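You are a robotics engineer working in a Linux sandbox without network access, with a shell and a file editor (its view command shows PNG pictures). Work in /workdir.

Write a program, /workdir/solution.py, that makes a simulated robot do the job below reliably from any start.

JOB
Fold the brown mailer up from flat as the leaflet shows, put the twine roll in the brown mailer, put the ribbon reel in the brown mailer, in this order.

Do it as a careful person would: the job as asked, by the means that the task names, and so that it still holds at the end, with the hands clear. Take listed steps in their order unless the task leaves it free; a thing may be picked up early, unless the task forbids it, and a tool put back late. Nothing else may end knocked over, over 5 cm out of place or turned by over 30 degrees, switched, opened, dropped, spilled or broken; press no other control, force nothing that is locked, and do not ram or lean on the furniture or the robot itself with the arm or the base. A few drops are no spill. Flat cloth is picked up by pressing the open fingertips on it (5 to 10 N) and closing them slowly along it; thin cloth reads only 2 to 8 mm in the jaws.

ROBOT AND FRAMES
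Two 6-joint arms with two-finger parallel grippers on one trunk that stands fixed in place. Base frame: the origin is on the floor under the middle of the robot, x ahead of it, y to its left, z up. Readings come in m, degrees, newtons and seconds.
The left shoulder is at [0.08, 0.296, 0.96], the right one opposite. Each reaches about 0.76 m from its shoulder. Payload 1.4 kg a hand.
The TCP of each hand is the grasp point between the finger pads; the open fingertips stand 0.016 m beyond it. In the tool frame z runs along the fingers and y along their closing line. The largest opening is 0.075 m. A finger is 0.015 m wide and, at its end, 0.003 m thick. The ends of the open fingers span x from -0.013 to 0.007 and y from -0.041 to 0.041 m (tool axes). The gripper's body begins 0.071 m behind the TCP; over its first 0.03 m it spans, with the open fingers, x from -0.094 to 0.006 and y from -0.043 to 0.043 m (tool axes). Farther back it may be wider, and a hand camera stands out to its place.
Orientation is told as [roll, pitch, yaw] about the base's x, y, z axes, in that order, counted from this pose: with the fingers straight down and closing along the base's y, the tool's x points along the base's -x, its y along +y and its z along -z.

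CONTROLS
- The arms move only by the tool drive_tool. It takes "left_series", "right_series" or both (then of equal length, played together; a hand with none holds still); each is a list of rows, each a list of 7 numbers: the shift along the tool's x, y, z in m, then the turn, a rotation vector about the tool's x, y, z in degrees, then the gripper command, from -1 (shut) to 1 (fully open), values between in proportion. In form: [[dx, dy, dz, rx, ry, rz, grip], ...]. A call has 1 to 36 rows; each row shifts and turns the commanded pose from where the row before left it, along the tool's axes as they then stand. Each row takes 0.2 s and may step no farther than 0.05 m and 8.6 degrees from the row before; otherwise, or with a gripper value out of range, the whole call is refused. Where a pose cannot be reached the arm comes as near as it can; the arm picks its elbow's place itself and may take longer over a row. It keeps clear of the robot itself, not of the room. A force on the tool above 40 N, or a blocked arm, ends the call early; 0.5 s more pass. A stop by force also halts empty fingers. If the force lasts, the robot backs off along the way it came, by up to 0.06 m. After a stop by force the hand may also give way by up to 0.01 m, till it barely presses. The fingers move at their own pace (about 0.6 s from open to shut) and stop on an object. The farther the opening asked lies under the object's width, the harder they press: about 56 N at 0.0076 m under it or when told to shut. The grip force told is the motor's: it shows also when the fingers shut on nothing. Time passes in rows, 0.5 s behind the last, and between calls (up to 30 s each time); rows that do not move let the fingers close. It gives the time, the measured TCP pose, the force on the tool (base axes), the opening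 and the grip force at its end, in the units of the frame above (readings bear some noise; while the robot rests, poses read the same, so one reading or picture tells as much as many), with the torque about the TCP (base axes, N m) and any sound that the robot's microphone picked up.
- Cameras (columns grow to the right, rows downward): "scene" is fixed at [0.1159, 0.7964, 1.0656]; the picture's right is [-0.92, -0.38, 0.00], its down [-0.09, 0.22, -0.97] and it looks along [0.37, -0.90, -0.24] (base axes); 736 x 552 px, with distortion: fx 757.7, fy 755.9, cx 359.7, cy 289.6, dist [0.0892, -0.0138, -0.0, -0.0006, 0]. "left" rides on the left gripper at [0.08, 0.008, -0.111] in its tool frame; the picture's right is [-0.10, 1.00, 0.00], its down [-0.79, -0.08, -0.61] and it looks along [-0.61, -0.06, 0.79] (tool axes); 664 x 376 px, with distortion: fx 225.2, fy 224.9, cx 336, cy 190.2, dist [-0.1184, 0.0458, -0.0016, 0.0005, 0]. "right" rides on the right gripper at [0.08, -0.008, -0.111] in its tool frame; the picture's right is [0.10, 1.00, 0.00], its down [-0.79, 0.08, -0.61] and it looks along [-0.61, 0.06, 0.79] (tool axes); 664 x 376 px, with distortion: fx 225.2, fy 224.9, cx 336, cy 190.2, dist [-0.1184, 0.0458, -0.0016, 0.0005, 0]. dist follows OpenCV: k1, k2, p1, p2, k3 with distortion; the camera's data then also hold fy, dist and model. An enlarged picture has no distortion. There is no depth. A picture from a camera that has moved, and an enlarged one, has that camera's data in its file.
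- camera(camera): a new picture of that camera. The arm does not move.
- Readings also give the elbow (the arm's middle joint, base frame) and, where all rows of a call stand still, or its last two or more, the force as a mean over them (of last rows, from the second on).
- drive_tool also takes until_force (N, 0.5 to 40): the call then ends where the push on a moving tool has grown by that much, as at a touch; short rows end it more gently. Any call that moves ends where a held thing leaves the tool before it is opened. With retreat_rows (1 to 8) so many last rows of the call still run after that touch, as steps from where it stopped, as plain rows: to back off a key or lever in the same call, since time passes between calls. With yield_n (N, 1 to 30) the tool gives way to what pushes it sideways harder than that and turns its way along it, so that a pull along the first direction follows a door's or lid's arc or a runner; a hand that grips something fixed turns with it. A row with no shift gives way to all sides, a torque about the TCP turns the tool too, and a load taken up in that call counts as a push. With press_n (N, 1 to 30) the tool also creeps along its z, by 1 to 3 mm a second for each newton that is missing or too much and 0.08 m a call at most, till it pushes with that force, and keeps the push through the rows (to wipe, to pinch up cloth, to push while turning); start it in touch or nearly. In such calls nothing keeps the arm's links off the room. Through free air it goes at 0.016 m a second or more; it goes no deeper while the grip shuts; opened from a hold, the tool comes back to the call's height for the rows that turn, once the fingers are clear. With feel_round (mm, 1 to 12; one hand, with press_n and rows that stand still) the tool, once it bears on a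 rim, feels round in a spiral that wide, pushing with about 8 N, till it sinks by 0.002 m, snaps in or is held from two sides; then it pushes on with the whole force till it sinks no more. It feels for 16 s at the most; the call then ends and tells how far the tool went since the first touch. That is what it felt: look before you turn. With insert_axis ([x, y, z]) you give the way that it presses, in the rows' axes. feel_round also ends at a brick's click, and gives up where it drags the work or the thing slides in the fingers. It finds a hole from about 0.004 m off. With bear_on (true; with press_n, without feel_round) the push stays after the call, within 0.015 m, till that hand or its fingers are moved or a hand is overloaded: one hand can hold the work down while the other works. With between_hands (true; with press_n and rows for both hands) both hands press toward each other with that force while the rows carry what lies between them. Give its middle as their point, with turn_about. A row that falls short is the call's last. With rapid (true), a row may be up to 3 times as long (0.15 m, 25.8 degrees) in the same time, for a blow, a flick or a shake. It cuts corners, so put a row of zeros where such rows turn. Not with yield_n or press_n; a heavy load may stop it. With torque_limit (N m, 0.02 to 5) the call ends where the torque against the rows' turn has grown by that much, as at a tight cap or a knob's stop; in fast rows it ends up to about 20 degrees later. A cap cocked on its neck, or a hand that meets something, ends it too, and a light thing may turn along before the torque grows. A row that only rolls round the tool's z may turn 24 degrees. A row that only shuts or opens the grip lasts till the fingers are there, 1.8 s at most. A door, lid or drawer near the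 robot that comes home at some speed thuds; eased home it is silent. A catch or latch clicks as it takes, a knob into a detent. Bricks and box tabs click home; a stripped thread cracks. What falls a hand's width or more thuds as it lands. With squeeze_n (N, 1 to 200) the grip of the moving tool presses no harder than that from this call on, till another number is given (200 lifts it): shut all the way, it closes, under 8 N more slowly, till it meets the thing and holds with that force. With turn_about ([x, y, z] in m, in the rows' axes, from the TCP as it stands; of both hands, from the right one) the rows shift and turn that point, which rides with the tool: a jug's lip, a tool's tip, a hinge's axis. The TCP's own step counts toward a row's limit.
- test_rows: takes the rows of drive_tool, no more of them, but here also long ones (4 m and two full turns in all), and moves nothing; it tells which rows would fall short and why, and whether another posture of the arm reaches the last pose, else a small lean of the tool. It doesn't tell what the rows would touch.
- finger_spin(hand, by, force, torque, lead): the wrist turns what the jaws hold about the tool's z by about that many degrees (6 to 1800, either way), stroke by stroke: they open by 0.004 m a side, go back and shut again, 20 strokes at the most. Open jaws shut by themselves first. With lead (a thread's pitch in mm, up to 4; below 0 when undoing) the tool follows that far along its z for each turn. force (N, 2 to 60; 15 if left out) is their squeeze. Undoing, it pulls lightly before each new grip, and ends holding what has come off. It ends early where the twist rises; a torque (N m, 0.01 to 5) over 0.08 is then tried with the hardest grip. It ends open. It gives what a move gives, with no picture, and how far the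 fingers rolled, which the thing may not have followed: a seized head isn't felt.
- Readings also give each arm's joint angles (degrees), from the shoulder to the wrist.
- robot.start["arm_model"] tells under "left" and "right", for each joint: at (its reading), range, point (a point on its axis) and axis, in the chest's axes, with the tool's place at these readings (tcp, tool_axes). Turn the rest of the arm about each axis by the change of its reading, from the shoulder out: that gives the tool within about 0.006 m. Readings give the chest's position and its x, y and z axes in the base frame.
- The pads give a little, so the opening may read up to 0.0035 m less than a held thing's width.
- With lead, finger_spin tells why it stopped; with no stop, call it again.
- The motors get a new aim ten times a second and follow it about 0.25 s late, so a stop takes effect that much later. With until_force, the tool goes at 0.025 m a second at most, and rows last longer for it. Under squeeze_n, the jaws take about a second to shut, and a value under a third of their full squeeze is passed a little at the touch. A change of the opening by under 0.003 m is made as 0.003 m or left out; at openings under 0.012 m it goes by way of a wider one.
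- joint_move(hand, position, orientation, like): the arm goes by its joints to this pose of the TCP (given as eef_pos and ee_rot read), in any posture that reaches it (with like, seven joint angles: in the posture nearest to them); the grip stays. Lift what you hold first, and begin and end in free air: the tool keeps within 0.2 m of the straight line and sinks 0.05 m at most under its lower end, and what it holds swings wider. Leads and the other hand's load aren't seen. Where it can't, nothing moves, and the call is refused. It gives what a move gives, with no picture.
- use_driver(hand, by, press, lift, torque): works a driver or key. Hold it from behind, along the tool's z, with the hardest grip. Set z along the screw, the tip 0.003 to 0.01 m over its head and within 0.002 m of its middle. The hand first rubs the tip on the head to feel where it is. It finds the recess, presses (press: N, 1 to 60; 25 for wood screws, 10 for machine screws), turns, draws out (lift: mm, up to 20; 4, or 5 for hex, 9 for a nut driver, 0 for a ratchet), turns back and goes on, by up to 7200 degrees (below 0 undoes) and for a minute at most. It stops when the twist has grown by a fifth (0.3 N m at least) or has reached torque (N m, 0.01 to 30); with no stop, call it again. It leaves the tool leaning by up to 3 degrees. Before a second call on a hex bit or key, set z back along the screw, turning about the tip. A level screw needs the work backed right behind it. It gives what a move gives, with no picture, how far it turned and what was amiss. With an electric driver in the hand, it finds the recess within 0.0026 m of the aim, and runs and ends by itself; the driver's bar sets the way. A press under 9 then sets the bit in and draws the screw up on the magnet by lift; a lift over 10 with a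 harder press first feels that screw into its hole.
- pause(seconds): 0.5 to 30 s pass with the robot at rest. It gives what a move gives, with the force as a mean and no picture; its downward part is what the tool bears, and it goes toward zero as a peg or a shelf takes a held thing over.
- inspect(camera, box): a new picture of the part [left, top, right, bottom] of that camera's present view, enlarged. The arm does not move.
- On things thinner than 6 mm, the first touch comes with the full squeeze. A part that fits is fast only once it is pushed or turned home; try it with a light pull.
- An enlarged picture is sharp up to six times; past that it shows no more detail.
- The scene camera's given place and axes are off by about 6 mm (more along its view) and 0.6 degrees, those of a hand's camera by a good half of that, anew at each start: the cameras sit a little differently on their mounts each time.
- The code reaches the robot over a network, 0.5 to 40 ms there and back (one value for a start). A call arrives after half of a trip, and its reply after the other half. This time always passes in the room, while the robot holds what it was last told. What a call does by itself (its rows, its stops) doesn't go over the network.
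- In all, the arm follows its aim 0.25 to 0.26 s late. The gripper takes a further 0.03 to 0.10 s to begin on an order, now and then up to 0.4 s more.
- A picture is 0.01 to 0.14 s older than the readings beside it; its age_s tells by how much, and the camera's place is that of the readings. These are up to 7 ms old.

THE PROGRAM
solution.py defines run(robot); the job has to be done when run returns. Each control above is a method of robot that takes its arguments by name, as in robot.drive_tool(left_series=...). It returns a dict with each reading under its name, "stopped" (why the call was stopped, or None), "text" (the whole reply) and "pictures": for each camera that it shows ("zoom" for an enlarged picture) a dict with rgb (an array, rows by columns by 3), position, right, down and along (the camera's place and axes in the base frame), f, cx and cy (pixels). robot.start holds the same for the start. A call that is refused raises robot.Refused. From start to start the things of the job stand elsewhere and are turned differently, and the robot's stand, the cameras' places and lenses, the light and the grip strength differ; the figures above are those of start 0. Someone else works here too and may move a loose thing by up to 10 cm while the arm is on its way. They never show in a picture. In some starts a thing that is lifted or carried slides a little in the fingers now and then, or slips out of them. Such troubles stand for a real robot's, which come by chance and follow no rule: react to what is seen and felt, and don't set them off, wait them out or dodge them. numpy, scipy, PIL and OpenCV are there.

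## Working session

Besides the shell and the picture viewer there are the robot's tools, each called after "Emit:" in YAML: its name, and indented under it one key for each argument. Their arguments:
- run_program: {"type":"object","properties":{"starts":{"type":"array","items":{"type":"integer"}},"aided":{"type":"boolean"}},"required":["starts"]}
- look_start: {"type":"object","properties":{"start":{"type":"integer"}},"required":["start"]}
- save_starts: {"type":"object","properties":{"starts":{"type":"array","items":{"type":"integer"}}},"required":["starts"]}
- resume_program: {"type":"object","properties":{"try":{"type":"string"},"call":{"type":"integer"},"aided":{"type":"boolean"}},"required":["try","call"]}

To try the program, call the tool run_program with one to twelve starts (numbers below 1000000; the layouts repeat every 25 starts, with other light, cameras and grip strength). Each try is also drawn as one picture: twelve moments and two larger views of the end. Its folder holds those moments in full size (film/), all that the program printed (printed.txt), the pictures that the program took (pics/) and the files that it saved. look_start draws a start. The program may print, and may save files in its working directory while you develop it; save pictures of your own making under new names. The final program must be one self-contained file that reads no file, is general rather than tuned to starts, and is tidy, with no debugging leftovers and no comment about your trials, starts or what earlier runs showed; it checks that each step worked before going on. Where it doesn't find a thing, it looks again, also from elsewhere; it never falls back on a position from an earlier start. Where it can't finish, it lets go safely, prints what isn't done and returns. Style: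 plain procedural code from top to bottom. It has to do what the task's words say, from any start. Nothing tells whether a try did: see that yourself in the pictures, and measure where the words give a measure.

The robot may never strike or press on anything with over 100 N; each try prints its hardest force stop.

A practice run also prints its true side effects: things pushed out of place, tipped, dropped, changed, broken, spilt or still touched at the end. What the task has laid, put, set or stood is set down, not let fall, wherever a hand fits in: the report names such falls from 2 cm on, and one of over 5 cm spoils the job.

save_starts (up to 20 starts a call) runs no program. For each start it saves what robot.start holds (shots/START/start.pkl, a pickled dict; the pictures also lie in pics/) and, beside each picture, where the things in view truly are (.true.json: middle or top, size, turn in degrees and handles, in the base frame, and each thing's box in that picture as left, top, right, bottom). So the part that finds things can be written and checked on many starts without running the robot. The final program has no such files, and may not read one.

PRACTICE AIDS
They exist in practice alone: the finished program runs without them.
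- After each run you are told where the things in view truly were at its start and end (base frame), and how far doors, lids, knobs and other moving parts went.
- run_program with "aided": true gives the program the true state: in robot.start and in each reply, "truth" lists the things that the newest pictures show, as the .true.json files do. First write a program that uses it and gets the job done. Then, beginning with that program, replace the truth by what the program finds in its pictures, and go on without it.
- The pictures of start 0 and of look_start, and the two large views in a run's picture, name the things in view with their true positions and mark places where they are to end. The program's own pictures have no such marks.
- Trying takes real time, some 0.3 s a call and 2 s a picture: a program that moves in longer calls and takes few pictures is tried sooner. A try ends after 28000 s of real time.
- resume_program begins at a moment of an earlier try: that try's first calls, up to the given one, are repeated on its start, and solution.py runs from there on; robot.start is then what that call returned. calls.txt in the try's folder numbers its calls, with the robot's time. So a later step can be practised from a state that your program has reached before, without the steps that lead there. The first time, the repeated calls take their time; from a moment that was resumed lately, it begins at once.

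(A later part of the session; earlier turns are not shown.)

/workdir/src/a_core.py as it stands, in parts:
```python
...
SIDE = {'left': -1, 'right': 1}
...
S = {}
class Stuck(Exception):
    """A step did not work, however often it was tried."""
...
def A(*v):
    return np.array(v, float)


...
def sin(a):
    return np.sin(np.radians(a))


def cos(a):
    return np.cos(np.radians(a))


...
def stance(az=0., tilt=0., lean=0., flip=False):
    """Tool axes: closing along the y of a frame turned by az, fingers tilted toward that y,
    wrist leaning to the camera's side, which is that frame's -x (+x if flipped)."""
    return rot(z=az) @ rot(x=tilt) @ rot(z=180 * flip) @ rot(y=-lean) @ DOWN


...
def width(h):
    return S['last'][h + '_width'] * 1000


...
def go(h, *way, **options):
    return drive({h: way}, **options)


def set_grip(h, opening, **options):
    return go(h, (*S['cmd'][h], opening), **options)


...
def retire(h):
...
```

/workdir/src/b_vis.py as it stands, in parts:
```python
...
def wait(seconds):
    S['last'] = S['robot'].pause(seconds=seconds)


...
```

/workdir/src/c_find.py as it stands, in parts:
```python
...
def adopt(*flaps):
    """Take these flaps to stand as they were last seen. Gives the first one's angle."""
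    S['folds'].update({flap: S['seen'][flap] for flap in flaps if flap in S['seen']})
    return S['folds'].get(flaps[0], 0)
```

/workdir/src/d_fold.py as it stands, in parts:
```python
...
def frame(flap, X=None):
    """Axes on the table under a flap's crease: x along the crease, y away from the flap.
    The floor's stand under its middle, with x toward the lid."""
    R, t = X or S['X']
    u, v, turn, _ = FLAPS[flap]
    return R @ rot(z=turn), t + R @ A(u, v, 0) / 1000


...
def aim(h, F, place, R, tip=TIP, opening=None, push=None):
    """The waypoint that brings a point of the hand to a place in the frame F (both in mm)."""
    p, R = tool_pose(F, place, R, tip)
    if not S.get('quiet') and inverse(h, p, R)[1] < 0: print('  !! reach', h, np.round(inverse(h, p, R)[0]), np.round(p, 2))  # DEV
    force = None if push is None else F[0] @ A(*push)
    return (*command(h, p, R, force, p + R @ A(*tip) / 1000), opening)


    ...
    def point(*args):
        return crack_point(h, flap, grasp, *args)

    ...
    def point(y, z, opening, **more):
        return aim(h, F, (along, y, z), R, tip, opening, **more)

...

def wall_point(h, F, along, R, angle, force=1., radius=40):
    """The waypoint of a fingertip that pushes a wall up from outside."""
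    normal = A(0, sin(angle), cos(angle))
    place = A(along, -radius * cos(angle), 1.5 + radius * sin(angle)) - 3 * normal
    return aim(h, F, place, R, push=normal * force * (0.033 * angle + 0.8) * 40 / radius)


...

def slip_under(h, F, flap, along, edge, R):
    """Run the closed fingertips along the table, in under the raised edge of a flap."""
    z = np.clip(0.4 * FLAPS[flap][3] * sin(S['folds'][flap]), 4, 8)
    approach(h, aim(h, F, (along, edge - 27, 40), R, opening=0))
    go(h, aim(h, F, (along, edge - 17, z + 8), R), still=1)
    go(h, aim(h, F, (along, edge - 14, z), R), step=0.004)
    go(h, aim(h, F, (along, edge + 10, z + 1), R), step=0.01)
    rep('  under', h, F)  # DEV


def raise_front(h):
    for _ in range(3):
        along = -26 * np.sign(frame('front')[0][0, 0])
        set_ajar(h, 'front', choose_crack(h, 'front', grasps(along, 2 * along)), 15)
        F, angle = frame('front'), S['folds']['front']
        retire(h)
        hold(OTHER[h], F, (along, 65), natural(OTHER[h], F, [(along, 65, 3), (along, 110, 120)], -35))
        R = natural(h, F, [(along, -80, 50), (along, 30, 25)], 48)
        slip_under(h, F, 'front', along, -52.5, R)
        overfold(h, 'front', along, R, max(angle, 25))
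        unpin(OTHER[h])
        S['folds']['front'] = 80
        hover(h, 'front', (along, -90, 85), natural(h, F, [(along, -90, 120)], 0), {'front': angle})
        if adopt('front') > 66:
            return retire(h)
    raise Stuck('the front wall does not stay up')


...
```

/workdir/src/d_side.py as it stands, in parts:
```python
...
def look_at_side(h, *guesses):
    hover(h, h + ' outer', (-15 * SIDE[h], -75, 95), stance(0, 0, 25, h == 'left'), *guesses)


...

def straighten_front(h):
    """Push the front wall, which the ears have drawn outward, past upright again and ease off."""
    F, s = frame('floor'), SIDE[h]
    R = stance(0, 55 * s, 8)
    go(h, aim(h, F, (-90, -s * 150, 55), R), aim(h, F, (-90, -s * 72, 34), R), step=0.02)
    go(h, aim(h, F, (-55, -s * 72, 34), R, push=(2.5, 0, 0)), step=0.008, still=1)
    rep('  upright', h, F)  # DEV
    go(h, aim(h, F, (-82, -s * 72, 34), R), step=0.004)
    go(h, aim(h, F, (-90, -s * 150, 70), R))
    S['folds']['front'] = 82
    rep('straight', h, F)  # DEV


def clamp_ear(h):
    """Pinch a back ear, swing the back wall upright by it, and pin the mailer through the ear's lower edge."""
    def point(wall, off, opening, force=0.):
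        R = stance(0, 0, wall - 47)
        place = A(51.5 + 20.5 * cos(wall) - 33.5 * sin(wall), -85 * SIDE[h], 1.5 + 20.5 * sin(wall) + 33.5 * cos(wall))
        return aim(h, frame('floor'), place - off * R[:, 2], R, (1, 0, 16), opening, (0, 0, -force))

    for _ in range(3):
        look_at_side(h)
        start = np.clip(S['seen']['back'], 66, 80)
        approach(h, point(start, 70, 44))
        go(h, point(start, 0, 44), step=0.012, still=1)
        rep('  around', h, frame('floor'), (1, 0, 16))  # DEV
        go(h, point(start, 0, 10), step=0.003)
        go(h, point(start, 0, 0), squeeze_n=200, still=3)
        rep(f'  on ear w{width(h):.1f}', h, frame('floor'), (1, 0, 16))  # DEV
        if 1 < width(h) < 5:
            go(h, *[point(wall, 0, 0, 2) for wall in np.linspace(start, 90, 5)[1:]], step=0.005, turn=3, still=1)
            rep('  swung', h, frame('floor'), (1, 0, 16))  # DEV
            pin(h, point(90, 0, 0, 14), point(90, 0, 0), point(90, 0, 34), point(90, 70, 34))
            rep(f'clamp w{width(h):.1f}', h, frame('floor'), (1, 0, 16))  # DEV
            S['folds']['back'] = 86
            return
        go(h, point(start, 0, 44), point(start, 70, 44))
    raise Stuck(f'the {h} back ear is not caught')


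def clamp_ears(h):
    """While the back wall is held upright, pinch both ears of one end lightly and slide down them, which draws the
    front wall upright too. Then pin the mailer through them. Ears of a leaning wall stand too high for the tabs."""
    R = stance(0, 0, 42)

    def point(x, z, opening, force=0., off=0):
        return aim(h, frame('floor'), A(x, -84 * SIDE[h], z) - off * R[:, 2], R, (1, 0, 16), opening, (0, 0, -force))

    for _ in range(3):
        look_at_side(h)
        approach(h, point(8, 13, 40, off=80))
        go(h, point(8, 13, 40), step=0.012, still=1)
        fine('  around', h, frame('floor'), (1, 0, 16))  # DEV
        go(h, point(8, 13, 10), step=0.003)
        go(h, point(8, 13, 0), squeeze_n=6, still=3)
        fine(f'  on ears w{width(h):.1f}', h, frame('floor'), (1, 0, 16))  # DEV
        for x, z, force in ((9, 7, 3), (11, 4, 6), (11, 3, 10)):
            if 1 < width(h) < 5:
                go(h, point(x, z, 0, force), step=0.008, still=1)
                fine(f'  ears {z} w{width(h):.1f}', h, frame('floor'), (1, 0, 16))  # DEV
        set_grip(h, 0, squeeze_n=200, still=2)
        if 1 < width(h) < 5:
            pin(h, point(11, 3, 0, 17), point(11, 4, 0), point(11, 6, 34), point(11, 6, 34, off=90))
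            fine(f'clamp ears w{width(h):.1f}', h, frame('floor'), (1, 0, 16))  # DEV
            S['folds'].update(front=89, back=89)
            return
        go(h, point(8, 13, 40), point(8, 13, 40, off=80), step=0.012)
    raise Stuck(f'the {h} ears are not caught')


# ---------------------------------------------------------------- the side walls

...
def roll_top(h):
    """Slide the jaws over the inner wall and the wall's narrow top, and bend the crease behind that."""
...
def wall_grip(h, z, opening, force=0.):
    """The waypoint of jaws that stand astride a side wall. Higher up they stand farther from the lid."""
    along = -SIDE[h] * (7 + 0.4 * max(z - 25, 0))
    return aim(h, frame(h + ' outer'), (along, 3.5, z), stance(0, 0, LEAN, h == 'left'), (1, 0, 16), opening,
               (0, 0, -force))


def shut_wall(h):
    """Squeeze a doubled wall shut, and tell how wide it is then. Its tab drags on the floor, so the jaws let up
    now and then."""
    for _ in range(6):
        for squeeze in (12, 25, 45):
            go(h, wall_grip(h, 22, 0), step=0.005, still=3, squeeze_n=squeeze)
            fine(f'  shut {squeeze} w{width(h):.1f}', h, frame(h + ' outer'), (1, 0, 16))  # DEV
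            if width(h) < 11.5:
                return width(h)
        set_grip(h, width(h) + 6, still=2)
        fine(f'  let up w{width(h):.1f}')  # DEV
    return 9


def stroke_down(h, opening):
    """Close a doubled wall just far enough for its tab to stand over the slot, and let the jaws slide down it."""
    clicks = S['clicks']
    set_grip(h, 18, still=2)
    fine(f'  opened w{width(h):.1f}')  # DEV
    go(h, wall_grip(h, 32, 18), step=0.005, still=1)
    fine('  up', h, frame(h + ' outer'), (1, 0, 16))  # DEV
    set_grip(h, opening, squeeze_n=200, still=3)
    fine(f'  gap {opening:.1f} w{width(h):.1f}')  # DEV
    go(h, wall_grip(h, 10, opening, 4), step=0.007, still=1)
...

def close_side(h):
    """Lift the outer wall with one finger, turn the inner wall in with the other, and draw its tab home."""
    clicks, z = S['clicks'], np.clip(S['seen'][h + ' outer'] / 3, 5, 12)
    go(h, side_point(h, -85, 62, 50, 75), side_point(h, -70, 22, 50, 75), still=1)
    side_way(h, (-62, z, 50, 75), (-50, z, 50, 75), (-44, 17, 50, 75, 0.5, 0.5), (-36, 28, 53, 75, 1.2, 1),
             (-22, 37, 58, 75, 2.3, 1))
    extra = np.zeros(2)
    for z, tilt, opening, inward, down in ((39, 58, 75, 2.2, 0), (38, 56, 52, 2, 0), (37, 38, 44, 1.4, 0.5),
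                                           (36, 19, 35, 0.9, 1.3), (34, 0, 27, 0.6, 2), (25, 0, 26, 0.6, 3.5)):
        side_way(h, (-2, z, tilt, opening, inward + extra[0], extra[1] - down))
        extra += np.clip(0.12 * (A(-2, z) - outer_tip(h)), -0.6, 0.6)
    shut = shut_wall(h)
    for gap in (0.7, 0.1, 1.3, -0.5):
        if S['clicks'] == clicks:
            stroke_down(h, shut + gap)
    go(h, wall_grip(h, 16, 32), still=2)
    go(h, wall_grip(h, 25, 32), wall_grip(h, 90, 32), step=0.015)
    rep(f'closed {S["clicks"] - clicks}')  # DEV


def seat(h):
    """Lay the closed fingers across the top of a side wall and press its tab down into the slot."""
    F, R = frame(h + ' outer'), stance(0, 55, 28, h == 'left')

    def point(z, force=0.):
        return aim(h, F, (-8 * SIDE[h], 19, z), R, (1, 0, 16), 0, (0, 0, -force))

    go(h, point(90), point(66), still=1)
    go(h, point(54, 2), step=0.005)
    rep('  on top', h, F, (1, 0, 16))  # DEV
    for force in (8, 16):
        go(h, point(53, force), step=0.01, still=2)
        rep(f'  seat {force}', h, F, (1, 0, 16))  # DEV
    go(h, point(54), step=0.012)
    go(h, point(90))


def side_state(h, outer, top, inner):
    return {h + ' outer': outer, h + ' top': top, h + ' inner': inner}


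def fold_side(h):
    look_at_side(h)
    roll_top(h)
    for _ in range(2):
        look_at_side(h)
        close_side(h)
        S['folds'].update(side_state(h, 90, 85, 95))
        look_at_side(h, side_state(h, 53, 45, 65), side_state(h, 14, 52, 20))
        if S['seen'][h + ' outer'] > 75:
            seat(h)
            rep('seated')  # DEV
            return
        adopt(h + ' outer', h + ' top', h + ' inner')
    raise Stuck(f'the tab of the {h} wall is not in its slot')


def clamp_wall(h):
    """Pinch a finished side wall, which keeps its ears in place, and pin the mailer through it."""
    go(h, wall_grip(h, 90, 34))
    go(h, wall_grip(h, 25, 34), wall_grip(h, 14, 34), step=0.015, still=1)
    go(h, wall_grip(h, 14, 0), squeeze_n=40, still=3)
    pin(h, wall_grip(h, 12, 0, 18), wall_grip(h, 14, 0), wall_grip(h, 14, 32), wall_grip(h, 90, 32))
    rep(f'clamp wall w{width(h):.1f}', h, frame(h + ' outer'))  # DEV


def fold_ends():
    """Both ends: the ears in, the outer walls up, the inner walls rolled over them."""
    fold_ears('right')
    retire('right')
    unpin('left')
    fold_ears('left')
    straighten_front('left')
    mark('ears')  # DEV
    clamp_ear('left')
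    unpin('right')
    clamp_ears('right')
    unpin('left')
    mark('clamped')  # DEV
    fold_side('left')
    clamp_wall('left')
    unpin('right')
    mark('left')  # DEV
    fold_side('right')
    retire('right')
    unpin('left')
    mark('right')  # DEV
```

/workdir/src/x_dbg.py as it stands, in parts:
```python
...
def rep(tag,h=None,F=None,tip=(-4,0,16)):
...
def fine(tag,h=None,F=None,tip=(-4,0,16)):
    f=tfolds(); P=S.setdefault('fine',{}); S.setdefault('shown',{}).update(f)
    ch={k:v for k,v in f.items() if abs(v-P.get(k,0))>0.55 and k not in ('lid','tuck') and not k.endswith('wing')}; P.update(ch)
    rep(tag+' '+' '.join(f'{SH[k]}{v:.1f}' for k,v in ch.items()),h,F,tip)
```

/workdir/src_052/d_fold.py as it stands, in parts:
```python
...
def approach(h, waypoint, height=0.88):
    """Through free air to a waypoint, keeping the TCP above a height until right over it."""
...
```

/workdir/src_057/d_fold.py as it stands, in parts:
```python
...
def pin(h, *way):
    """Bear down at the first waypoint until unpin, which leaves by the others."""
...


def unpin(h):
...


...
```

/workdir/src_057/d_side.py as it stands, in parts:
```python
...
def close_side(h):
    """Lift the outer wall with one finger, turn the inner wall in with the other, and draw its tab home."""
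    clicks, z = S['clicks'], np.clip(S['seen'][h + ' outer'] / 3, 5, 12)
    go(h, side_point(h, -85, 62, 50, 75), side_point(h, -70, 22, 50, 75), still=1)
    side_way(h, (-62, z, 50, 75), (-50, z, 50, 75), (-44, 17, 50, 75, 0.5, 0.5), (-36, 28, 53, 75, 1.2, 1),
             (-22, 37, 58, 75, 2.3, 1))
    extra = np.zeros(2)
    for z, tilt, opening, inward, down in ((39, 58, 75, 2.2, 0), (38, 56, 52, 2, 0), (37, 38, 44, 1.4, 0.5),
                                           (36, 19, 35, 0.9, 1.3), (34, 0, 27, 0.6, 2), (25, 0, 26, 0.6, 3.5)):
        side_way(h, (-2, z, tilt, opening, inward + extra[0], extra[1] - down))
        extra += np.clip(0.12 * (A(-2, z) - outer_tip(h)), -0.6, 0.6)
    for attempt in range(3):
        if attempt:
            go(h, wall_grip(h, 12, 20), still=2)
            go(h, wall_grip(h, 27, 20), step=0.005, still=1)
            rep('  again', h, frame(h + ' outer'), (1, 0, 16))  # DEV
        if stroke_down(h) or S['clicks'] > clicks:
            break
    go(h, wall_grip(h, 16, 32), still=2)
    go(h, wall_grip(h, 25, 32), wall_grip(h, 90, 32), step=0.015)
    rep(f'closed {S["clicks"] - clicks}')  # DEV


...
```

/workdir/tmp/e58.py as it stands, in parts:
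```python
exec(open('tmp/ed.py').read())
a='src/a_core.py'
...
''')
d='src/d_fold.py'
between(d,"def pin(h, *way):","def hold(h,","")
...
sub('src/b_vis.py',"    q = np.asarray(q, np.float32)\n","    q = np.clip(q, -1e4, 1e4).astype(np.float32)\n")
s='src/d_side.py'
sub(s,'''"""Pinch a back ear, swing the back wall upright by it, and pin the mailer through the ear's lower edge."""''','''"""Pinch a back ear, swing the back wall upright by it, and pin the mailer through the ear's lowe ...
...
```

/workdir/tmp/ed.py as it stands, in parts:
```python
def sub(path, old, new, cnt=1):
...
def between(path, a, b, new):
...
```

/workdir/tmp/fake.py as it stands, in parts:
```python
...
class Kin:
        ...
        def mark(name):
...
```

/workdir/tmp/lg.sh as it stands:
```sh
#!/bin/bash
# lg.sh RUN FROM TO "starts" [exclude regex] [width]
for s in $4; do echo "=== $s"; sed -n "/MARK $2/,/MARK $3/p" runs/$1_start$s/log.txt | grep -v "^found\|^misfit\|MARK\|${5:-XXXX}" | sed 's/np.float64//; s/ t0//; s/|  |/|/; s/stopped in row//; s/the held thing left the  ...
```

```bash
cd /workdir && grep -v "SEE\|  (-\|  roll\|  deep" runs/059_start21/log.txt | sed 's/np.float64//; s/ t0//; s/|  |/|/; s/stopped in row//; s/the held thing left the tool.*/HELD/; s/  */ /g' | cut -c1-130 | head -120; cat tmp/e_r58.py
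```

```text
 around | l:[28,87,35] f[-2,1,0]
 on ear w2.2 | lbe89 | l:[30,85,34] f[2,-1,0]
 swung | B86 | l:[18,85,22] f[0,-1,3]
clamp w2.2 | l:[15,87,19] f[-2,0,14]
unpin | M[2,1,0] y-0 
== MARK one call 500 t 814.0
 around F80.9 lfe94.9 lbe88.3 lt0.8 li15.6 rfe95.3 rbe87.0 ri15.8 | M[-3,1,0] y-1 r:[5,-83,14] f[-1,0,0]
 on ears w2.8 B87.0 rfe91.6 rbe91.6 | M[-3,1,0] y0 r:[7,-83,14] f[-1,0,1]
 ears 7 w2.8 | M[-2,2,-1] y0 r:[7,-83,12] f[-5,-3,6]
 ears 4 w2.8 rfe90.9 rbe90.7 | r:[7,-84,8] f[-3,-2,9]
 ears 3 w2.8 | r:[6,-84,5] f[-1,-1,12]
clamp ears w2.2 | r:[4,-86,3] f[-1,0,19]
unpin | lbe84 | M[-3,2,-1] y0 
both lbe83.6 | 
== MARK clamped call 521 t 842.4
 clamped w2.8 d3.7 | lo24 lt14 li4 | M[3,1,-1] y-0 l:[6,-46,19] f[1,-2,1]
 lifted w2.5 | lo31 lt61 li6 | M[2,1,0] y-0 l:[7,-42,32] f[-1,-1,-4]
top | lt55 li13 | M[2,1,-1] y-0 l:[15,-51,98] f[0,0,-3]
 shut 12 w16.0 lfe90.2 lbe89.4 lo89.3 lt79.4 li88.0 | l:[4,7,25] f[-1,1,2]
 shut 25 w9.2 lfe89.6 lo89.9 lt69.1 li111.2 | l:[4,4,25] f[4,2,5]
 opened w18.2 lo89.0 lt71.3 li98.7 | 
 up lt70.7 li90.9 | l:[5,7,32] f[-2,3,-2]
CUT 4 (left hand): HELD
 gap 9.9 w10.6 lt70.0 li105.2 | M[2,2,0] y-0 
 slid w10.9 lfe90.5 lo90.0 lt69.4 li106.0 | M[2,2,-1] y-0 l:[3,7,26] f[2,-3,11]
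 opened w17.9 lfe89.3 lo89.2 lt72.3 li100.5 | 
 up lt71.3 li93.3 | M[2,2,0] y-0 l:[14,8,27] f[-1,2,-2]
 gap 9.3 w9.5 lfe90.4 lo90.1 lt69.0 li109.6 | 
CUT 4 (left hand): HELD
 slid w9.2 F81.5 lfe89.5 lt70.5 ro0.8 | M[2,3,0] y-0 t1 l:[13,4,27] f[1,1,1]
 opened w18.5 lo89.2 lt68.6 li102.4 | 
 up lt69.3 li96.1 | M[2,3,0] y-0 l:[13,7,27] f[-1,1,-1]
 gap 10.5 w10.6 lo89.8 li108.9 | 
 slid w10.9 | l:[16,4,6] f[1,0,3]
 opened w17.9 | 
 up | l:[16,3,25] f[-4,3,-2]
CUT 3 (left hand): HELD
CUT 3 (left hand): HELD
 gap 8.7 w8.4 lt69.9 li110.2 | M[2,6,1] y-0 t1 
 slid w8.4 | M[3,5,0] y-1 l:[13,4,23] f[3,0,15]
closed 0 | M[2,4,0] y-0 
 on top | li108 | M[3,0,-1] y0 l:[11,19,52] f[0,-1,4]
 seat 8 | l:[11,17,50] f[2,0,9]
 seat 16 | l:[13,15,48] f[0,0,16]
seated | M[3,0,0] y0 
clamp wall w8.4 | li111 | M[3,0,-1] y0 l:[6,3,14] f[1,-2,19]
unpin | M[3,0,0] y0 
== MARK left call 617 t 979.0
 clamped w3.1 d4.0 | ro29 rt11 ri4 | M[-3,1,0] y-0 r:[-9,-42,27] f[1,-1,1]
 lifted w2.8 | lt72 ro28 rt63 ri7 | M[-3,1,1] y-0 t1 r:[-8,-43,36] f[1,-2,-2]
top | rt54 ri14 | M[-3,1,0] y-1 r:[-17,-49,99] f[0,0,-2]
 shut 12 w19.6 F83.9 lt72.9 li107.3 rfe89.6 rbe90.1 ro89.5 rt89.7 ri72.4 | r:[-6,8,25] f[-2,1,1]
 shut 25 w13.7 rfe90.2 ro90.5 rt71.9 ri99.0 | r:[-7,8,25] f[-6,-6,3]
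 shut 45 w8.4 rfe89.5 rbe89.5 rt67.9 ri112.1 | M[-3,1,-1] y0 r:[-6,5,25] f[0,1,2]
 opened w18.5 ro89.0 rt71.3 ri99.0 | M[-3,1,0] y0 
 up rt74.9 ri90.9 | r:[-7,7,31] f[0,2,-2]
 gap 9.1 w13.2 rt69.9 ri103.0 | 
CUT 7 (right hand): the force on the tool passed its limit []
 slid w9.2 F86.5 ro89.6 rt80.7 ri99.7 | M[-4,2,0] y0 r:[-13,6,7] f[-1,-1,0]
closed 1 | M[-4,2,0] y0 t1 
 on top | M[-3,0,-1] y-0 r:[-11,19,54] f[0,0,2]
 seat 8 | rt82 ri97 | r:[-11,18,52] f[0,1,9]
 seat 16 | rt95 ri84 | r:[-12,18,47] f[-1,1,16]
seated | M[-3,0,0] y-0 
unpin | lt75 li104 | M[-3,-1,0] y-0 
end lt74.9 li104.1 rt95.0 ri84.2 | 

def run(robot):
    setup(robot); restore(robot,'057_start21','ears')
    try:
        clamp_ear('left')
        unpin('right')
        mark('one')
        clamp_ears('right')
        unpin('left')
        fine('both')
        mark('clamped')
        fold_side('left')
        clamp_wall('left')
        unpin('right')
        mark('left')
        fold_side('right')
        retire('right')
        unpin('left')
        fine('end')
    except Stuck as e: print('Stopped',e)
```

```bash
cd /workdir && tmp/lg.sh 057 station ears "0 21" "XXX" 120 | grep -v "swing\|  press\|  top" | head -150
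```

```text
=== 0
ajar front ((52.0), 12, 1) 10
 SEE5 left [449, -20] 178 d[0,1,0] y-0.6 244 1.0 
 press | l:[58,14,0] f[0,3,19]
 top 61.3 49.3 | F11 | M[0,-2,-1] y1 l:[56,8,-1] f[4,-6,19]
cracked 61.3 | 
 SEE6 left [449, -22] 179 d[1,1,1] y-0.3 231 1.0 F10
 press | l:[59,15,-1] f[0,4,20]
 top 60.8 47.9 | F44 | M[-1,-2,-1] y0 l:[56,7,-1] f[-3,1,17]
cracked 60.8 | F18 | 
 SEE7 left [449, -23] 179 d[1,2,1] y0.1 232 1.0 F17
hold | M[-1,-2,-1] y-0 r:[27,74,-1] f[1,-1,20]
 under | l:[25,-47,7] f[4,-3,2]
 over | F135 lfe-2 rfe-2 | l:[26,24,24] f[0,-6,6]
raised | F81 | l:[27,-69,57] f[-6,1,-4]
unpin | M[-1,-2,0] y-0 
 SEE8 left [448, -22] 179 d[1,0,0] y-0.2 185 0.99 F79
ajar tuck (0, 0, 0) 13
 SEE9 right [445, -24] 179 d[4,2,-2] y0.4 148 0.93 F87/81
 press | M[-4,-2,0] y-0 r:[-3,22,-1] f[2,2,18]
 top 62.7 46.8 | tuck15 | r:[-2,18,-4] f[5,1,16]
cracked 62.7 | M[-4,-8,0] y-0 
 SEE10 right [445, -20] 179 d[4,4,-2] y-0.1 135 0.86 F87/81 tuck15
hold | F76 | M[-4,-4,-1] y0 l:[-3,59,-3] f[1,0,18]
 under | r:[-2,-191,3] f[3,-2,-2]
 low | B7 lid7 tuck22 | r:[2,-164,26] f[2,-4,-2]
 over | B127 lid-9 | r:[1,31,39] f[2,-6,7]
raised | B73 lid0 | r:[-1,-73,58] f[-1,2,-1]
unpin | 
 SEE11 left [449, -16] 179 d[1,0,0] y-0.3 221 0.99 F74 tuck17 B75 lid-3/0
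grasp left (30, 0, 1) 6
 SEE12 left [448, -17] 178 d[1,2,1] y-0.6 118 0.99 F75 tuck17 B74 lid-1
 around | M[-1,-2,-1] y1 l:[29,-9,30] f[-7,5,-1]
pinched 2.5 | F90 B71 | M[-1,-4,-1] y1 l:[30,-2,28] f[7,-6,0]
dragged 2.5 | B68 | M[-5,7,0] y-0 l:[29,4,29] f[0,3,1]
let go | F81 | M[-5,7,-1] y-0 
 SEE13 left [455, 9] -113 d[4,-1,1] y-0.2 216 0.96 F81 tuck17 B69 lid-1
grasp left (30, 0, 0) 8
 SEE14 left [456, 8] -113 d[5,0,1] y-0.3 105 0.97 F81 tuck17 B69 lid-1
 around | M[-5,0,-1] y0 l:[31,-7,32] f[0,-1,1]
pinched 2.2 | F90 | M[-4,-4,-1] y0 l:[31,-3,29] f[-1,-3,1]
dragged 2.2 | M[-3,0,0] y0 l:[31,0,28] f[-2,-3,1]
let go | F81 | M[-3,0,-1] y0 
 SEE15 left [451, 18] -91 d[5,1,2] y-0.6 98 0.92 F80 tuck17 B69 lid-3/0
aside twine roll [0.37 0.33] [0.45 0.41] [0.056]
sight twine roll 1.0 [369.94 331. ] true[371, 329, 19] tilt0
 low 1.0 [367.94 330.57] true[371, 329, 19] tilt0
gripped twine roll w49.3 true[371, 330, 19] tilt0 | M[-5,-1,-1] y1 l:[0,1,25] f[0,0,0]
sight twine roll 1.0 [450.93 407.93] true[453, 403, 19] tilt0
 SEE16 right [447, 20] -90 d[3,-3,-3] y-0.3 256 0.96 F80 tuck19 B68 lid-2
 press | M[-3,3,0] y0 r:[-23,12,-1] f[-1,3,20]
 top 59.1 52.6 | rt7 ri29 | M[2,2,0] y0 r:[-21,7,0] f[-1,-4,19]
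cracked 59.1 | B67 rt1 ri8 | M[-5,3,0] y-1 
 SEE17 right [447, 23] -91 d[3,-3,-3] y-0.3 253 0.96 F80 tuck19 B68 lid-2 ri9
 press | M[-3,2,0] y0 r:[-24,10,-2] f[0,1,21]
 top 60.5 47.9 | ri43 | M[0,3,0] y0 r:[-22,6,-1] f[2,2,17]
cracked 60.5 | ri16 | M[-4,3,0] y-1 
 SEE18 right [449, 23] -92 d[3,-2,-3] y0.2 256 0.98 F81 tuck18 B68 lid-2 ri16
 SEE19 left [451, 28] -92 d[-2,0,-1] y-0.0 276 0.98 F81 tuck17 B69 lid-3/-0 ri16
 press | M[2,0,0] y0 l:[22,16,-1] f[0,2,18]
 top 60.5 52.4 | lt8 li28 | l:[19,11,-1] f[-4,1,16]
cracked 60.5 | lt1 li8 | M[9,2,0] y2 
 SEE20 left [453, 21] -90 d[-3,1,0] y-0.2 265 1.01 F82 tuck18 B69/67 lid-3/-0 ri16 li9
 press | M[3,-1,0] y0 l:[21,17,-1] f[3,3,21]
 top 56.8 52.1 | lt4 li46 | l:[17,10,0] f[2,-4,19]
cracked 56.8 | lt1 li18 | M[8,0,0] y1 
 SEE21 left [453, 16] -89 d[-2,0,0] y0.1 258 1.0 F82 tuck18 B69 lid-3/-0 ri16 li19
hold | F78 | M[9,7,-1] y1 l:[-13,34,1] f[-2,1,22]
 SEE22 right [458, 4] -88 d[3,-3,-2] y-0.4 239 0.99 F80 tuck25 B67 lid-5 ri16 li19
 SEE23 right [459, 3] -89 d[4,-2,-2] y-0.6 243 1.0 F81/78 tuck23 B67 lid-4 ri16 li19
 ear 128 | B69 rbe126 | M[-4,2,-1] y1 r:[30,-62,31] f[-6,-2,3]
 ear 149 short -2 | B62 rbe140 | r:[43,-55,32] f[-1,-1,-3]
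right back ear | rbe84 | M[-3,2,-1] y1 r:[30,-165,53] f[2,1,-5]
 ear 128 | F73 rfe137 | r:[-26,-62,25] f[-4,-2,1]
 ear 141 short 3 | F71 rfe156 | r:[-35,-57,23] f[1,0,-1]
 ear 144 short -0 | rfe159 | M[-3,2,-1] y-0 r:[-36,-55,23] f[3,-1,0]
right front ear | rfe96 | r:[-30,-163,52] f[-1,2,-2]
unpin | M[-3,3,-1] y-0 
hold | M[-3,4,-1] y-0 r:[-14,-42,0] f[-3,-1,23]
 SEE24 left [463, 8] -89 d[-2,0,-1] y0.2 234 0.96 F81/71 tuck20 B65 lid-4 ri16 li20
 ear 128 | B69 lbe130 | M[2,0,-1] y-0 l:[28,61,32] f[-2,1,3]
 ear 149 short -2 | B61 lbe147 | l:[42,54,36] f[-2,1,0]
left back ear | lbe88 | l:[29,164,52] f[0,0,-6]
 ear 128 | F74 lfe141 | l:[-28,62,24] f[7,-1,-4]
 ear 141 short 2 | lfe156 | l:[-35,55,24] f[2,0,-1]
left front ear | lfe94 | l:[-33,165,53] f[-6,-3,-1]
 upright | F85 | M[4,5,-1] y-3 l:[-60,74,35] f[-5,3,3]
straight | F82 | l:[-93,151,69] f[0,-1,-2]
=== 21
ajar front ((52.0), 0, 1) 12
 SEE7 left [405, -19] 175 d[2,0,-2] y0.1 221 1.0 
 press | M[-2,0,-1] y-0 l:[55,11,-1] f[0,2,20]
 top 63.0 33.3 | F9 | M[-3,-5,-1] y-0 l:[55,18,-6] f[-2,3,16]
cracked 63.0 | M[-3,-3,-1] y-0 
 SEE8 left [406, -14] 175 d[3,-1,-2] y-0.0 214 1.0 F7
 press | M[-3,1,-1] y0 l:[55,12,-1] f[0,0,18]
 top 63.3 53.8 | F44 | M[-2,-2,-1] y0 l:[57,9,-1] f[5,-8,20]
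cracked 63.3 | F18 | M[-3,2,0] y0 
 SEE9 left [406, -16] 175 d[2,-1,-2] y0.4 215 1.02 F18
hold | M[-2,1,-1] y-0 r:[28,72,0] f[1,2,22]
 under | l:[26,-47,7] f[0,-3,3]
 over | F135 | l:[28,26,24] f[2,-4,6]
raised | F81 | l:[27,-72,55] f[0,1,-2]
unpin | M[-2,1,0] y-0 
 SEE10 left [405, -15] 175 d[3,-2,-3] y0.3 190 1.0 F80
ajar tuck (0, 0, 0) 14
 SEE11 right [405, -20] 176 d[2,3,-2] y0.8 157 0.99 F84/81
 press | M[-2,-3,0] y-1 r:[-2,22,0] f[-1,1,17]
 top 66.4 51.8 | tuck15 | M[-3,0,0] y-1 r:[-2,22,-2] f[6,0,16]
cracked 66.4 | M[-2,-4,0] y-1 
 SEE12 right [405, -20] 176 d[3,4,-2] y0.6 153 0.99 F83/80 tuck16
hold | F76 | M[-3,-4,-1] y-1 l:[-3,60,-2] f[1,0,19]
 under | r:[0,-190,5] f[2,-2,-2]
 low | B7 lid7 tuck22 | r:[-1,-161,27] f[3,-4,-2]
 over | B128 lid-10 | r:[1,32,38] f[-3,-6,11]
raised | B74 lid-1 | r:[-3,-69,58] f[4,1,-5]
unpin | 
 SEE13 left [406, -15] 175 d[2,-1,-2] y0.1 212 0.99 F75 tuck18 B76 lid-4/-1
grasp left (-30, 0, 1) 6
 SEE14 left [406, -16] 175 d[3,0,-1] y-0.0 108 0.98 F75 tuck17 B75 lid-3
 around | M[-3,0,-1] y0 l:[-31,-8,30] f[2,-1,1]
pinched 2.8 | F90 B70 | M[-4,-3,0] y0 l:[-32,-3,29] f[2,-2,2]
dragged 2.8 | F88 B68 | M[-4,10,0] y-0 l:[-32,6,29] f[0,1,1]
let go | F81 | M[-4,10,-1] y-0 
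 SEE15 left [424, -22] -114 d[4,-2,-1] y-0.2 141 0.88 F81 tuck19/16 B70 lid-4/-1
grasp left (-30, 0, 0) 8
 SEE16 left [424, -19] -114 d[0,-3,0] y-0.2 113 0.91 F82 tuck18 B69 lid-4/-1
 around | M[0,3,-1] y0 l:[-29,-4,30] f[0,-2,1]
pinched 2.5 | F90 | l:[-29,-1,29] f[0,-1,2]
dragged 2.5 | F89 | M[-4,7,-1] y3 l:[-30,3,30] f[-2,-2,2]
let go | F81 | 
 SEE17 left [426, -16] -90 d[-1,-2,1] y-0.4 111 0.98 F81 tuck18 B69/66 lid-5/-1
aside twine roll [0.45 0.26] [0.59 0.26] [0.056]
sight twine roll 1.0 [447.81 259.22] true[453, 256, 19] tilt0
 low 1.0 [446.98 258.59] true[453, 256, 19] tilt0
gripped twine roll w49.0 true[453, 257, 19] tilt0 | M[1,2,-1] y0 l:[1,0,24] f[-2,1,1]
sight twine roll 1.0 [587.6 260.46] true[591, 257, 19] tilt0
 SEE18 right [427, -18] -90 d[2,-1,-1] y-0.0 274 1.0 F84/81 tuck18 B68 lid-3
 press | M[-2,1,0] y-1 r:[-23,14,0] f[-1,2,22]
 top 63.0 52.6 | rt9 ri28 | r:[-21,9,0] f[-3,-5,19]
cracked 63.0 | rt0 ri10 | M[-2,1,0] y-1 
 SEE19 right [427, -19] -91 d[3,-1,-1] y0.5 261 1.0 F83 tuck18 B68 lid-3 ri10
 press | M[-3,1,0] y-1 r:[-22,13,0] f[-1,2,22]
 top 58.8 50.4 | rt4 ri42 | M[-1,-2,0] y0 r:[-20,9,1] f[-3,-6,19]
cracked 58.8 | rt0 ri16 | M[-5,-1,0] y0 
 SEE20 right [425, -17] -90 d[2,-1,-1] y0.1 249 1.01 F84/80 tuck18 B68 lid-3/-1 ri16
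 SEE21 left [425, -12] -90 d[-3,-1,-4] y-0.2 285 0.99 F84/80 tuck19 B67 lid-3 ri15
 press | M[3,1,0] y0 l:[21,11,-2] f[2,2,23]
 top 60.2 52.6 | lt6 li31 | M[-3,0,0] y0 l:[19,6,0] f[2,-4,18]
cracked 60.2 | lt1 li9 | M[3,1,0] y0 
```

```bash
cd /workdir && cat > tmp/e61.py <<'EOF'
exec(open('tmp/ed.py').read())
p='src/d_side.py'
between(p,'def clamp_ears(h):','# ---------------------------------------------------------------- the side walls','')
sub(p,'pin(h, point(90, 0, 0, 14), point(90, 0, 0)','pin(h, point(90, 0, 0, 17), point(90, 0, 0)')
between(p,'def straighten_front(h):','def clamp_ear(h):','''def straighten_front(h):
    """Push the front wall, which the ears have drawn outward, upright again: the ears of a leaning wall stand so
    high that the side wall cannot close over them."""
    look_at_side(h)
    F, s = frame('floor'), SIDE[h]
    R = stance(0, 55 * s, 8)
    approach(h, aim(h, F, (-90, -s * 150, 55), R, opening=0), 0.81)
    go(h, aim(h, F, (-90, -s * 72, 34), R), step=0.02)
    go(h, aim(h, F, (-56, -s * 72, 34), R, push=(2.5, 0, 0)), step=0.008, still=1)
    fine('  upright', h, F)  # DEV
    go(h, aim(h, F, (-82, -s * 72, 34), R), step=0.004)
    go(h, aim(h, F, (-90, -s * 150, 70), R))
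    fine('straight', h, F)  # DEV


''')
between(p,'def shut_wall(h):','def close_side(h):','''def shut_wall(h):
    """Squeeze a doubled wall shut. Its tab drags on the floor, so the jaws let up now and then."""
    for _ in range(5):
        for squeeze in (12, 25, 45):
            go(h, wall_grip(h, 24, 0, 2), step=0.005, still=3, squeeze_n=squeeze)
            fine(f'  shut {squeeze} w{width(h):.1f}', h, frame(h + ' outer'), (1, 0, 16))  # DEV
            if width(h) < 11.5:
                return
        set_grip(h, width(h) + 6, still=2)
        fine(f'  let up w{width(h):.1f}')  # DEV


def stroke_down(h):
    """Let the shut jaws slide down a doubled wall, which draws its tab into the slot."""
    clicks = S['clicks']
    for force in (9, 15, 20):
        if S['clicks'] == clicks:
            go(h, wall_grip(h, 12, 0, force), step=0.01, still=2, squeeze_n=7)
            fine(f'  down {force} w{width(h):.1f}', h, frame(h + ' outer'), (1, 0, 16))  # DEV
    go(h, wall_grip(h, 12, 0), step=0.012, still=1)


''')
between(p,'    shut = shut_wall(h)\n',"    go(h, wall_grip(h, 16, 32), still=2)",'''    for attempt in range(3):
        if attempt:
            go(h, wall_grip(h, 12, 20), still=2)
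            go(h, wall_grip(h, 27, 20), step=0.005, still=1)
            fine('  again', h, frame(h + ' outer'), (1, 0, 16))  # DEV
        shut_wall(h)
        if S['clicks'] == clicks:
            stroke_down(h)
        if S['clicks'] > clicks:
            break
''')
between(p,"    for force in (8, 16):\n","    go(h, point(54), step=0.012)",'''    for force in (8, 16, 22):
        go(h, point(53, force), step=0.01, still=2)
        fine(f'  seat {force}', h, F, (1, 0, 16))  # DEV
''')
between(p,'def fold_side(h):','def clamp_wall(h):','''def fold_side(h):
    """Tells whether the tab was heard to click."""
    clicks = S['clicks']
    look_at_side(h)
    roll_top(h)
    for _ in range(2):
        look_at_side(h)
        close_side(h)
        S['folds'].update(side_state(h, 90, 85, 95))
        look_at_side(h, side_state(h, 53, 45, 65), side_state(h, 14, 52, 20))
        if S['seen'][h + ' outer'] > 75:
            seat(h)
            rep('seated')  # DEV
            return S['clicks'] > clicks
        adopt(h + ' outer', h + ' top', h + ' inner')
    raise Stuck(f'the tab of the {h} wall is not in its slot')


''')
between(p,"    straighten_front('left')\n",None,'''    mark('ears')  # DEV
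    clamp_ear('left')
    unpin('right')
    mark('clamped')  # DEV
    straighten_front('right')
    clicked = fold_side('right')
    clamp_wall('right')
    unpin('left')
    mark('right')  # DEV
    fold_side('left')
    retire('left')
    unpin('right')
    if not clicked:
        look_at_side('right')
        seat('right')
        retire('right')
    fine('ends')  # DEV
    mark('left')  # DEV
''')
p='src/d_fold.py'
between(p,'def wall_point(','def slip_under(','''def wall_point(h, F, along, R, angle, force=1., radius=40, down=0.):
    """The waypoint of a fingertip that pushes a wall up from outside."""
    normal = A(0, sin(angle), cos(angle))
    place = A(along, -radius * cos(angle), 1.5 + radius * sin(angle)) - 3 * normal
    return aim(h, F, place, R, push=normal * force * (0.033 * angle + 0.8) * 40 / radius + down * A(0, 0.4, -0.92))


def overfold(h, flap, along, R, start, *forces):
    """Bend a wall well past upright, bear on it with these forces, and let it come back slowly."""
    F = frame(flap)
    bent = wall_point(h, F, along, R, 142, 1.5)
    go(h, *[wall_point(h, F, along, R, a) for a in (*np.arange(start, 135, 15), 140)], bent, step=0.008)
    rep('  over', h, F)  # DEV
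    for force in forces:
        go(h, wall_point(h, F, along, R, 142, 0, down=force), step=0.012, still=2)
        fine(f'  force {force}', h, F)  # DEV
    wait(25)
    fine('  waited', h, F)  # DEV
    go(h, bent, step=0.012)
    go(h, *[wall_point(h, F, along, R, a, max(0, (a - 90) / 60)) for a in range(135, 60, -10)], step=0.008)
    go(h, aim(h, F, (along, -70, 60), R))
    fine('raised', h, F)  # DEV


''')
sub(p,"overfold(h, 'front', along, R, max(angle, 25))","overfold(h, 'front', along, R, max(angle, 25), 12, 18, 23)")
sub(p,"        S['folds']['front'] = 80\n","        S['folds'].update({'front': 85, 'left front ear': -10, 'right front ear': -10})\n")
EOF
python3 tmp/e61.py && ./mk.sh && python3 tmp/fake.py "[0,19,21,3]" 2>&1 | tail -20
```

```text
#0 [0.504, 0.139] 169.0 [ 0.3   0.74 -0.3   0.48] t 905 calls 523 cpu 9 
#19 [0.387, 0.114] 49.0 [ 0.24  0.66 -0.25  0.5 ] t 899 calls 523 cpu 8 
#21 [0.521, -0.139] 114.0 [ 0.27  0.72 -0.41  0.34] t 905 calls 523 cpu 8 
   BAD left -1 [41.0, 34.0, 141.0, -10.0, 97.0, 42.0] [0.27, 0.11, 0.7] ['pushed']
#3 [0.489, -0.023] -95.0 [ 0.34  0.76 -0.39  0.36] t 941 calls 536 cpu 11 
```

Emit:
run_program:
  starts: [26,30,31,38,39,40,41,42,45,47,48,49]
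  aided: true

```text
start 26: the program ran to its end; ended at 1169 s after 744 calls; force stops 0; side effects: none; picture: runs/061_start26/film.png
truly, at the start (base frame, m): brown mailer middle [0.451, -0.002, 0.741], turned -104.0 degrees; twine roll middle [0.454, 0.301, 0.759], turned -32.0 degrees; brown mailer inside top [0.455, -0.003, 0.743], turned -104.0 degrees; ribbon reel middle [0.453, -0.247, 0.75], turned -46.0 degrees; wooden tray middle [0.465, 0.595, 0.754], turned -90.0 degrees; brown mailer right inner wall middle [0.408, -0.171, 0.741], turned to -0.0 degrees (shut 90.0, open 0.0); brown mailer right wall top middle [0.415, -0.143, 0.741], turned to -0.0 degrees (shut 90.0, open 0.0)
truly, at the end (base frame, m): brown mailer middle [0.437, 0.021, 0.741], turned -87.0 degrees; twine roll middle [0.445, 0.056, 0.762], turned -30.0 degrees; brown mailer inside top [0.441, 0.021, 0.743], turned -87.0 degrees; ribbon reel middle [0.435, -0.008, 0.753], turned -43.0 degrees; brown mailer left lid wing middle [0.485, 0.119, 0.845], turned to 0.3 degrees (shut 90.0, open 0.0); brown mailer left wall top middle [0.433, 0.106, 0.794], turned to 94.2 degrees (shut 90.0, open 0.0); brown mailer left outer wall middle [0.433, 0.109, 0.768], turned to 89.5 degrees (shut 90.0, open 0.0); brown mailer left inner wall middle [0.433, 0.102, 0.768], turned to 85.0 degrees (shut 90.0, open 0.0); brown mailer right lid wing middle [0.494, -0.073, 0.845], turned to 0.3 degrees (shut 90.0, open 0.0); brown mailer right wall top middle [0.441, -0.064, 0.794], turned to 93.3 degrees (shut 90.0, open 0.0); brown mailer tuck flap middle [0.485, 0.023, 0.917], turned to 12.8 degrees (shut 90.0, open 0.0); brown mailer right outer wall middle [0.441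, -0.068, 0.768], turned to 89.5 degrees (shut 90.0, open 0.0); brown mailer right inner wall middle [0.44, -0.061, 0.768], turned to 86.0 degrees (shut 90.0, open 0.0); brown mailer lid middle [0.489, 0.023, 0.844], turned to 0.1 degrees (shut 90.0, open 0.0); wooden tray middle [0.465, 0.595, 0.754], turned -90.0 degrees; brown mailer front wall middle [0.385, 0.018, 0.768], turned to 89.4 degrees (shut 90.0, open 0.0)
truly, parts that move: brown mailer right inner wall turns from 90 (shut) to 0 (open) degrees: -0 at the start, -0.1 to 110.5 on the way, 86 at the end; brown mailer right wall top turns from 90 (shut) to 0 (open) degrees: -0 at the start, -0.1 to 99 on the way, 93.3 at the end; brown mailer left front ear turns from 90 (shut) to 0 (open) degrees: -0 at the start, -27.9 to 161.6 on the way, 89.4 at the end; brown mailer left inner wall turns from 90 (shut) to 0 (open) degrees: -0 at the start, -0.3 to 112.2 on the way, 85 at the end; brown mailer left wall top turns from 90 (shut) to 0 (open) degrees: -0 at the start, -0 to 98.8 on the way, 94.2 at the end; brown mailer left outer wall turns from 90 (shut) to 0 (open) degrees: -0 at the start, -0.3 to 90.5 on the way, 89.5 at the end; brown mailer front wall turns from 90 (shut) to 0 (open) degrees: 0 at the start, 0 to 146.5 on the way, 89.4 at the end; brown mailer left back ear turns from 90 (shut) to 0 (open) degrees: 0 at the start, 0 to 145.6 on the way, 89.4 at the end
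The mailer is folded, with the twine roll and the ribbon reel in it.

start 30: the program ran to its end; ended at 1020 s after 652 calls; force stops 1, the hardest at 40 N; side effects: none; picture: runs/061_start30/film.png
truly, at the start (base frame, m): brown mailer middle [0.379, -0.084, 0.741], turned -137.0 degrees; twine roll middle [0.454, 0.185, 0.759], turned -13.0 degrees; brown mailer inside top [0.382, -0.087, 0.743], turned -137.0 degrees; ribbon reel middle [0.385, -0.376, 0.75], turned 34.0 degrees; wooden tray middle [0.415, 0.445, 0.754], turned -90.0 degrees; brown mailer right lid wing middle [0.415, -0.263, 0.741], turned to 0.0 degrees (shut 90.0, open 0.0); brown mailer right back ear middle [0.353, -0.213, 0.741], turned to 0.0 degrees (shut 90.0, open 0.0); brown mailer right inner wall middle [0.252, -0.203, 0.741], turned to 0.0 degrees (shut 90.0, open 0.0); brown mailer right wall top middle [0.273, -0.183, 0.741], turned to -0.0 degrees (shut 90.0, open 0.0)
truly, at the end (base frame, m): brown mailer middle [0.438, -0.003, 0.741], turned -88.0 degrees; twine roll middle [0.592, 0.2, 0.759], turned -13.0 degrees; brown mailer inside top [0.442, -0.003, 0.743], turned -88.0 degrees; ribbon reel middle [0.589, -0.377, 0.75], turned 34.0 degrees; wooden tray middle [0.415, 0.445, 0.754], turned -90.0 degrees; brown mailer left inner wall middle [0.431, 0.169, 0.75], turned to 16.9 degrees (shut 90.0, open 0.0); brown mailer right wall top middle [0.443, -0.123, 0.787], turned to 49.9 degrees (shut 90.0, open 0.0); brown mailer right inner wall middle [0.442, -0.098, 0.795], turned to 66.0 degrees (shut 90.0, open 0.0); brown mailer left wall top middle [0.432, 0.141, 0.742], turned to -0.1 degrees (shut 90.0, open 0.0); brown mailer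 right front ear middle [0.408, -0.091, 0.77], turned to 85.0 degrees (shut 90.0, open 0.0); brown mailer right outer wall middle [0.442, -0.108, 0.763], turned to 52.0 degrees (shut 90.0, open 0.0); brown mailer left lid wing middle [0.514, 0.096, 0.841], turned to 0.5 degrees (shut 90.0, open 0.0); brown mailer right lid wing middle [0.522, -0.096, 0.841], turned to 0.4 degrees (shut 90.0, open 0.0); brown mailer left front ear middle [0.401, 0.077, 0.77], turned to 98.6 degrees (shut 90.0, open 0.0); brown mailer left outer wall middle [0.434, 0.112, 0.742], turned to 0.8 degrees (shut 90.0, open 0.0); brown mailer right back ear middle [0.478, -0.088, 0.772], turned to 85.9 degrees (shut 90.0, open 0.0)
truly, parts that move: brown mailer right lid wing turns from 90 (shut) to 0 (open) degrees: 0 at the start, 0 to 0.6 on the way, 0.4 at the end; brown mailer right back ear turns from 90 (shut) to 0 (open) degrees: 0 at the start, 0 to 144.5 on the way, 85.9 at the end; brown mailer right inner wall turns from 90 (shut) to 0 (open) degrees: 0 at the start, -0.9 to 123.6 on the way, 66 at the end; brown mailer right wall top turns from 90 (shut) to 0 (open) degrees: -0 at the start, -0.6 to 95.4 on the way, 49.9 at the end; brown mailer left front ear turns from 90 (shut) to 0 (open) degrees: -0 at the start, -21.7 to 164.7 on the way, 98.6 at the end; brown mailer left inner wall turns from 90 (shut) to 0 (open) degrees: -0 at the start, -0.2 to 42.7 on the way, 16.9 at the end; brown mailer left wall top turns from 90 (shut) to 0 (open) degrees: -0 at the start, -0.2 to 4.7 on the way, -0.1 at the end; brown mailer front wall turns from 90 (shut) to 0 (open) degrees: 0 at the start, 0 to 144 on the way, 81 at the end
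Stopped, because the tab of the right wall is not in its slot. Not done: fold the mailer, put the twine roll in the mailer, put the ribbon reel in the mailer.

start 31: the program ran to its end; ended at 1102 s after 707 calls; force stops 0; side effects: none; picture: runs/061_start31/film.png
truly, at the start (base frame, m): brown mailer middle [0.438, -0.144, 0.741], turned -55.0 degrees; twine roll middle [0.459, 0.229, 0.759], turned 170.0 degrees; brown mailer inside top [0.442, -0.142, 0.743], turned -55.0 degrees; ribbon reel middle [0.491, -0.386, 0.75], turned 157.0 degrees; wooden tray middle [0.515, 0.445, 0.754], turned -90.0 degrees; brown mailer right front ear middle [0.438, -0.276, 0.741], turned to -0.0 degrees (shut 90.0, open 0.0); brown mailer right inner wall middle [0.539, -0.286, 0.741], turned to -0.0 degrees (shut 90.0, open 0.0); brown mailer front wall middle [0.375, -0.189, 0.741], turned to 0.0 degrees (shut 90.0, open 0.0); brown mailer right wall top middle [0.522, -0.262, 0.741], turned to -0.0 degrees (shut 90.0, open 0.0)
truly, at the end (base frame, m): brown mailer middle [0.473, -0.024, 0.741], turned -92.0 degrees; twine roll middle [0.483, 0.01, 0.762], turned 167.0 degrees; brown mailer inside top [0.477, -0.024, 0.743], turned -92.0 degrees; ribbon reel middle [0.464, -0.049, 0.753], turned 154.0 degrees; brown mailer right lid wing middle [0.523, -0.122, 0.845], turned to -0.1 degrees (shut 90.0, open 0.0); wooden tray middle [0.515, 0.445, 0.754], turned -90.0 degrees; brown mailer right wall top middle [0.47, -0.109, 0.794], turned to 93.8 degrees (shut 90.0, open 0.0); brown mailer right outer wall middle [0.47, -0.113, 0.768], turned to 89.5 degrees (shut 90.0, open 0.0); brown mailer right inner wall middle [0.47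, -0.106, 0.768], turned to 85.4 degrees (shut 90.0, open 0.0); brown mailer left lid wing middle [0.529, 0.07, 0.845], turned to 0.2 degrees (shut 90.0, open 0.0); brown mailer left wall top middle [0.476, 0.061, 0.794], turned to 95.0 degrees (shut 90.0, open 0.0); brown mailer tuck flap middle [0.52, -0.026, 0.916], turned to 16.8 degrees (shut 90.0, open 0.0); brown mailer left outer wall middle [0.476, 0.064, 0.768], turned to 89.5 degrees (shut 90.0, open 0.0); brown mailer left inner wall middle [0.476, 0.057, 0.768], turned to 84.2 degrees (shut 90.0, open 0.0); brown mailer front wall middle [0.422, -0.022, 0.768], turned to 89.4 degrees (shut 90.0, open 0.0); brown mailer lid middle [0.526, -0.026, 0.844], turned to -0.2 degrees (shut 90.0, open 0.0)
truly, parts that move: brown mailer right front ear turns from 90 (shut) to 0 (open) degrees: -0 at the start, -28.7 to 163.2 on the way, 89.4 at the end; brown mailer right inner wall turns from 90 (shut) to 0 (open) degrees: -0 at the start, -0.1 to 109.2 on the way, 85.4 at the end; brown mailer front wall turns from 90 (shut) to 0 (open) degrees: 0 at the start, 0 to 147 on the way, 89.4 at the end; brown mailer right wall top turns from 90 (shut) to 0 (open) degrees: -0 at the start, -0.2 to 98.3 on the way, 93.8 at the end; brown mailer left inner wall turns from 90 (shut) to 0 (open) degrees: -0 at the start, -0 to 111.1 on the way, 84.2 at the end; brown mailer left lid wing turns from 90 (shut) to 0 (open) degrees: 0 at the start, 0 to 0.4 on the way, 0.2 at the end; brown mailer left wall top turns from 90 (shut) to 0 (open) degrees: -0 at the start, -0.2 to 98.6 on the way, 95 at the end; brown mailer left back ear turns from 90 (shut) to 0 (open) degrees: 0 at the start, 0 to 142 on the way, 89.4 at the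 end
The mailer is folded, with the twine roll and the ribbon reel in it.

start 38: the program ran to its end; ended at 1157 s after 744 calls; force stops 1, the hardest at 40 N; side effects: none; picture: runs/061_start38/film.png
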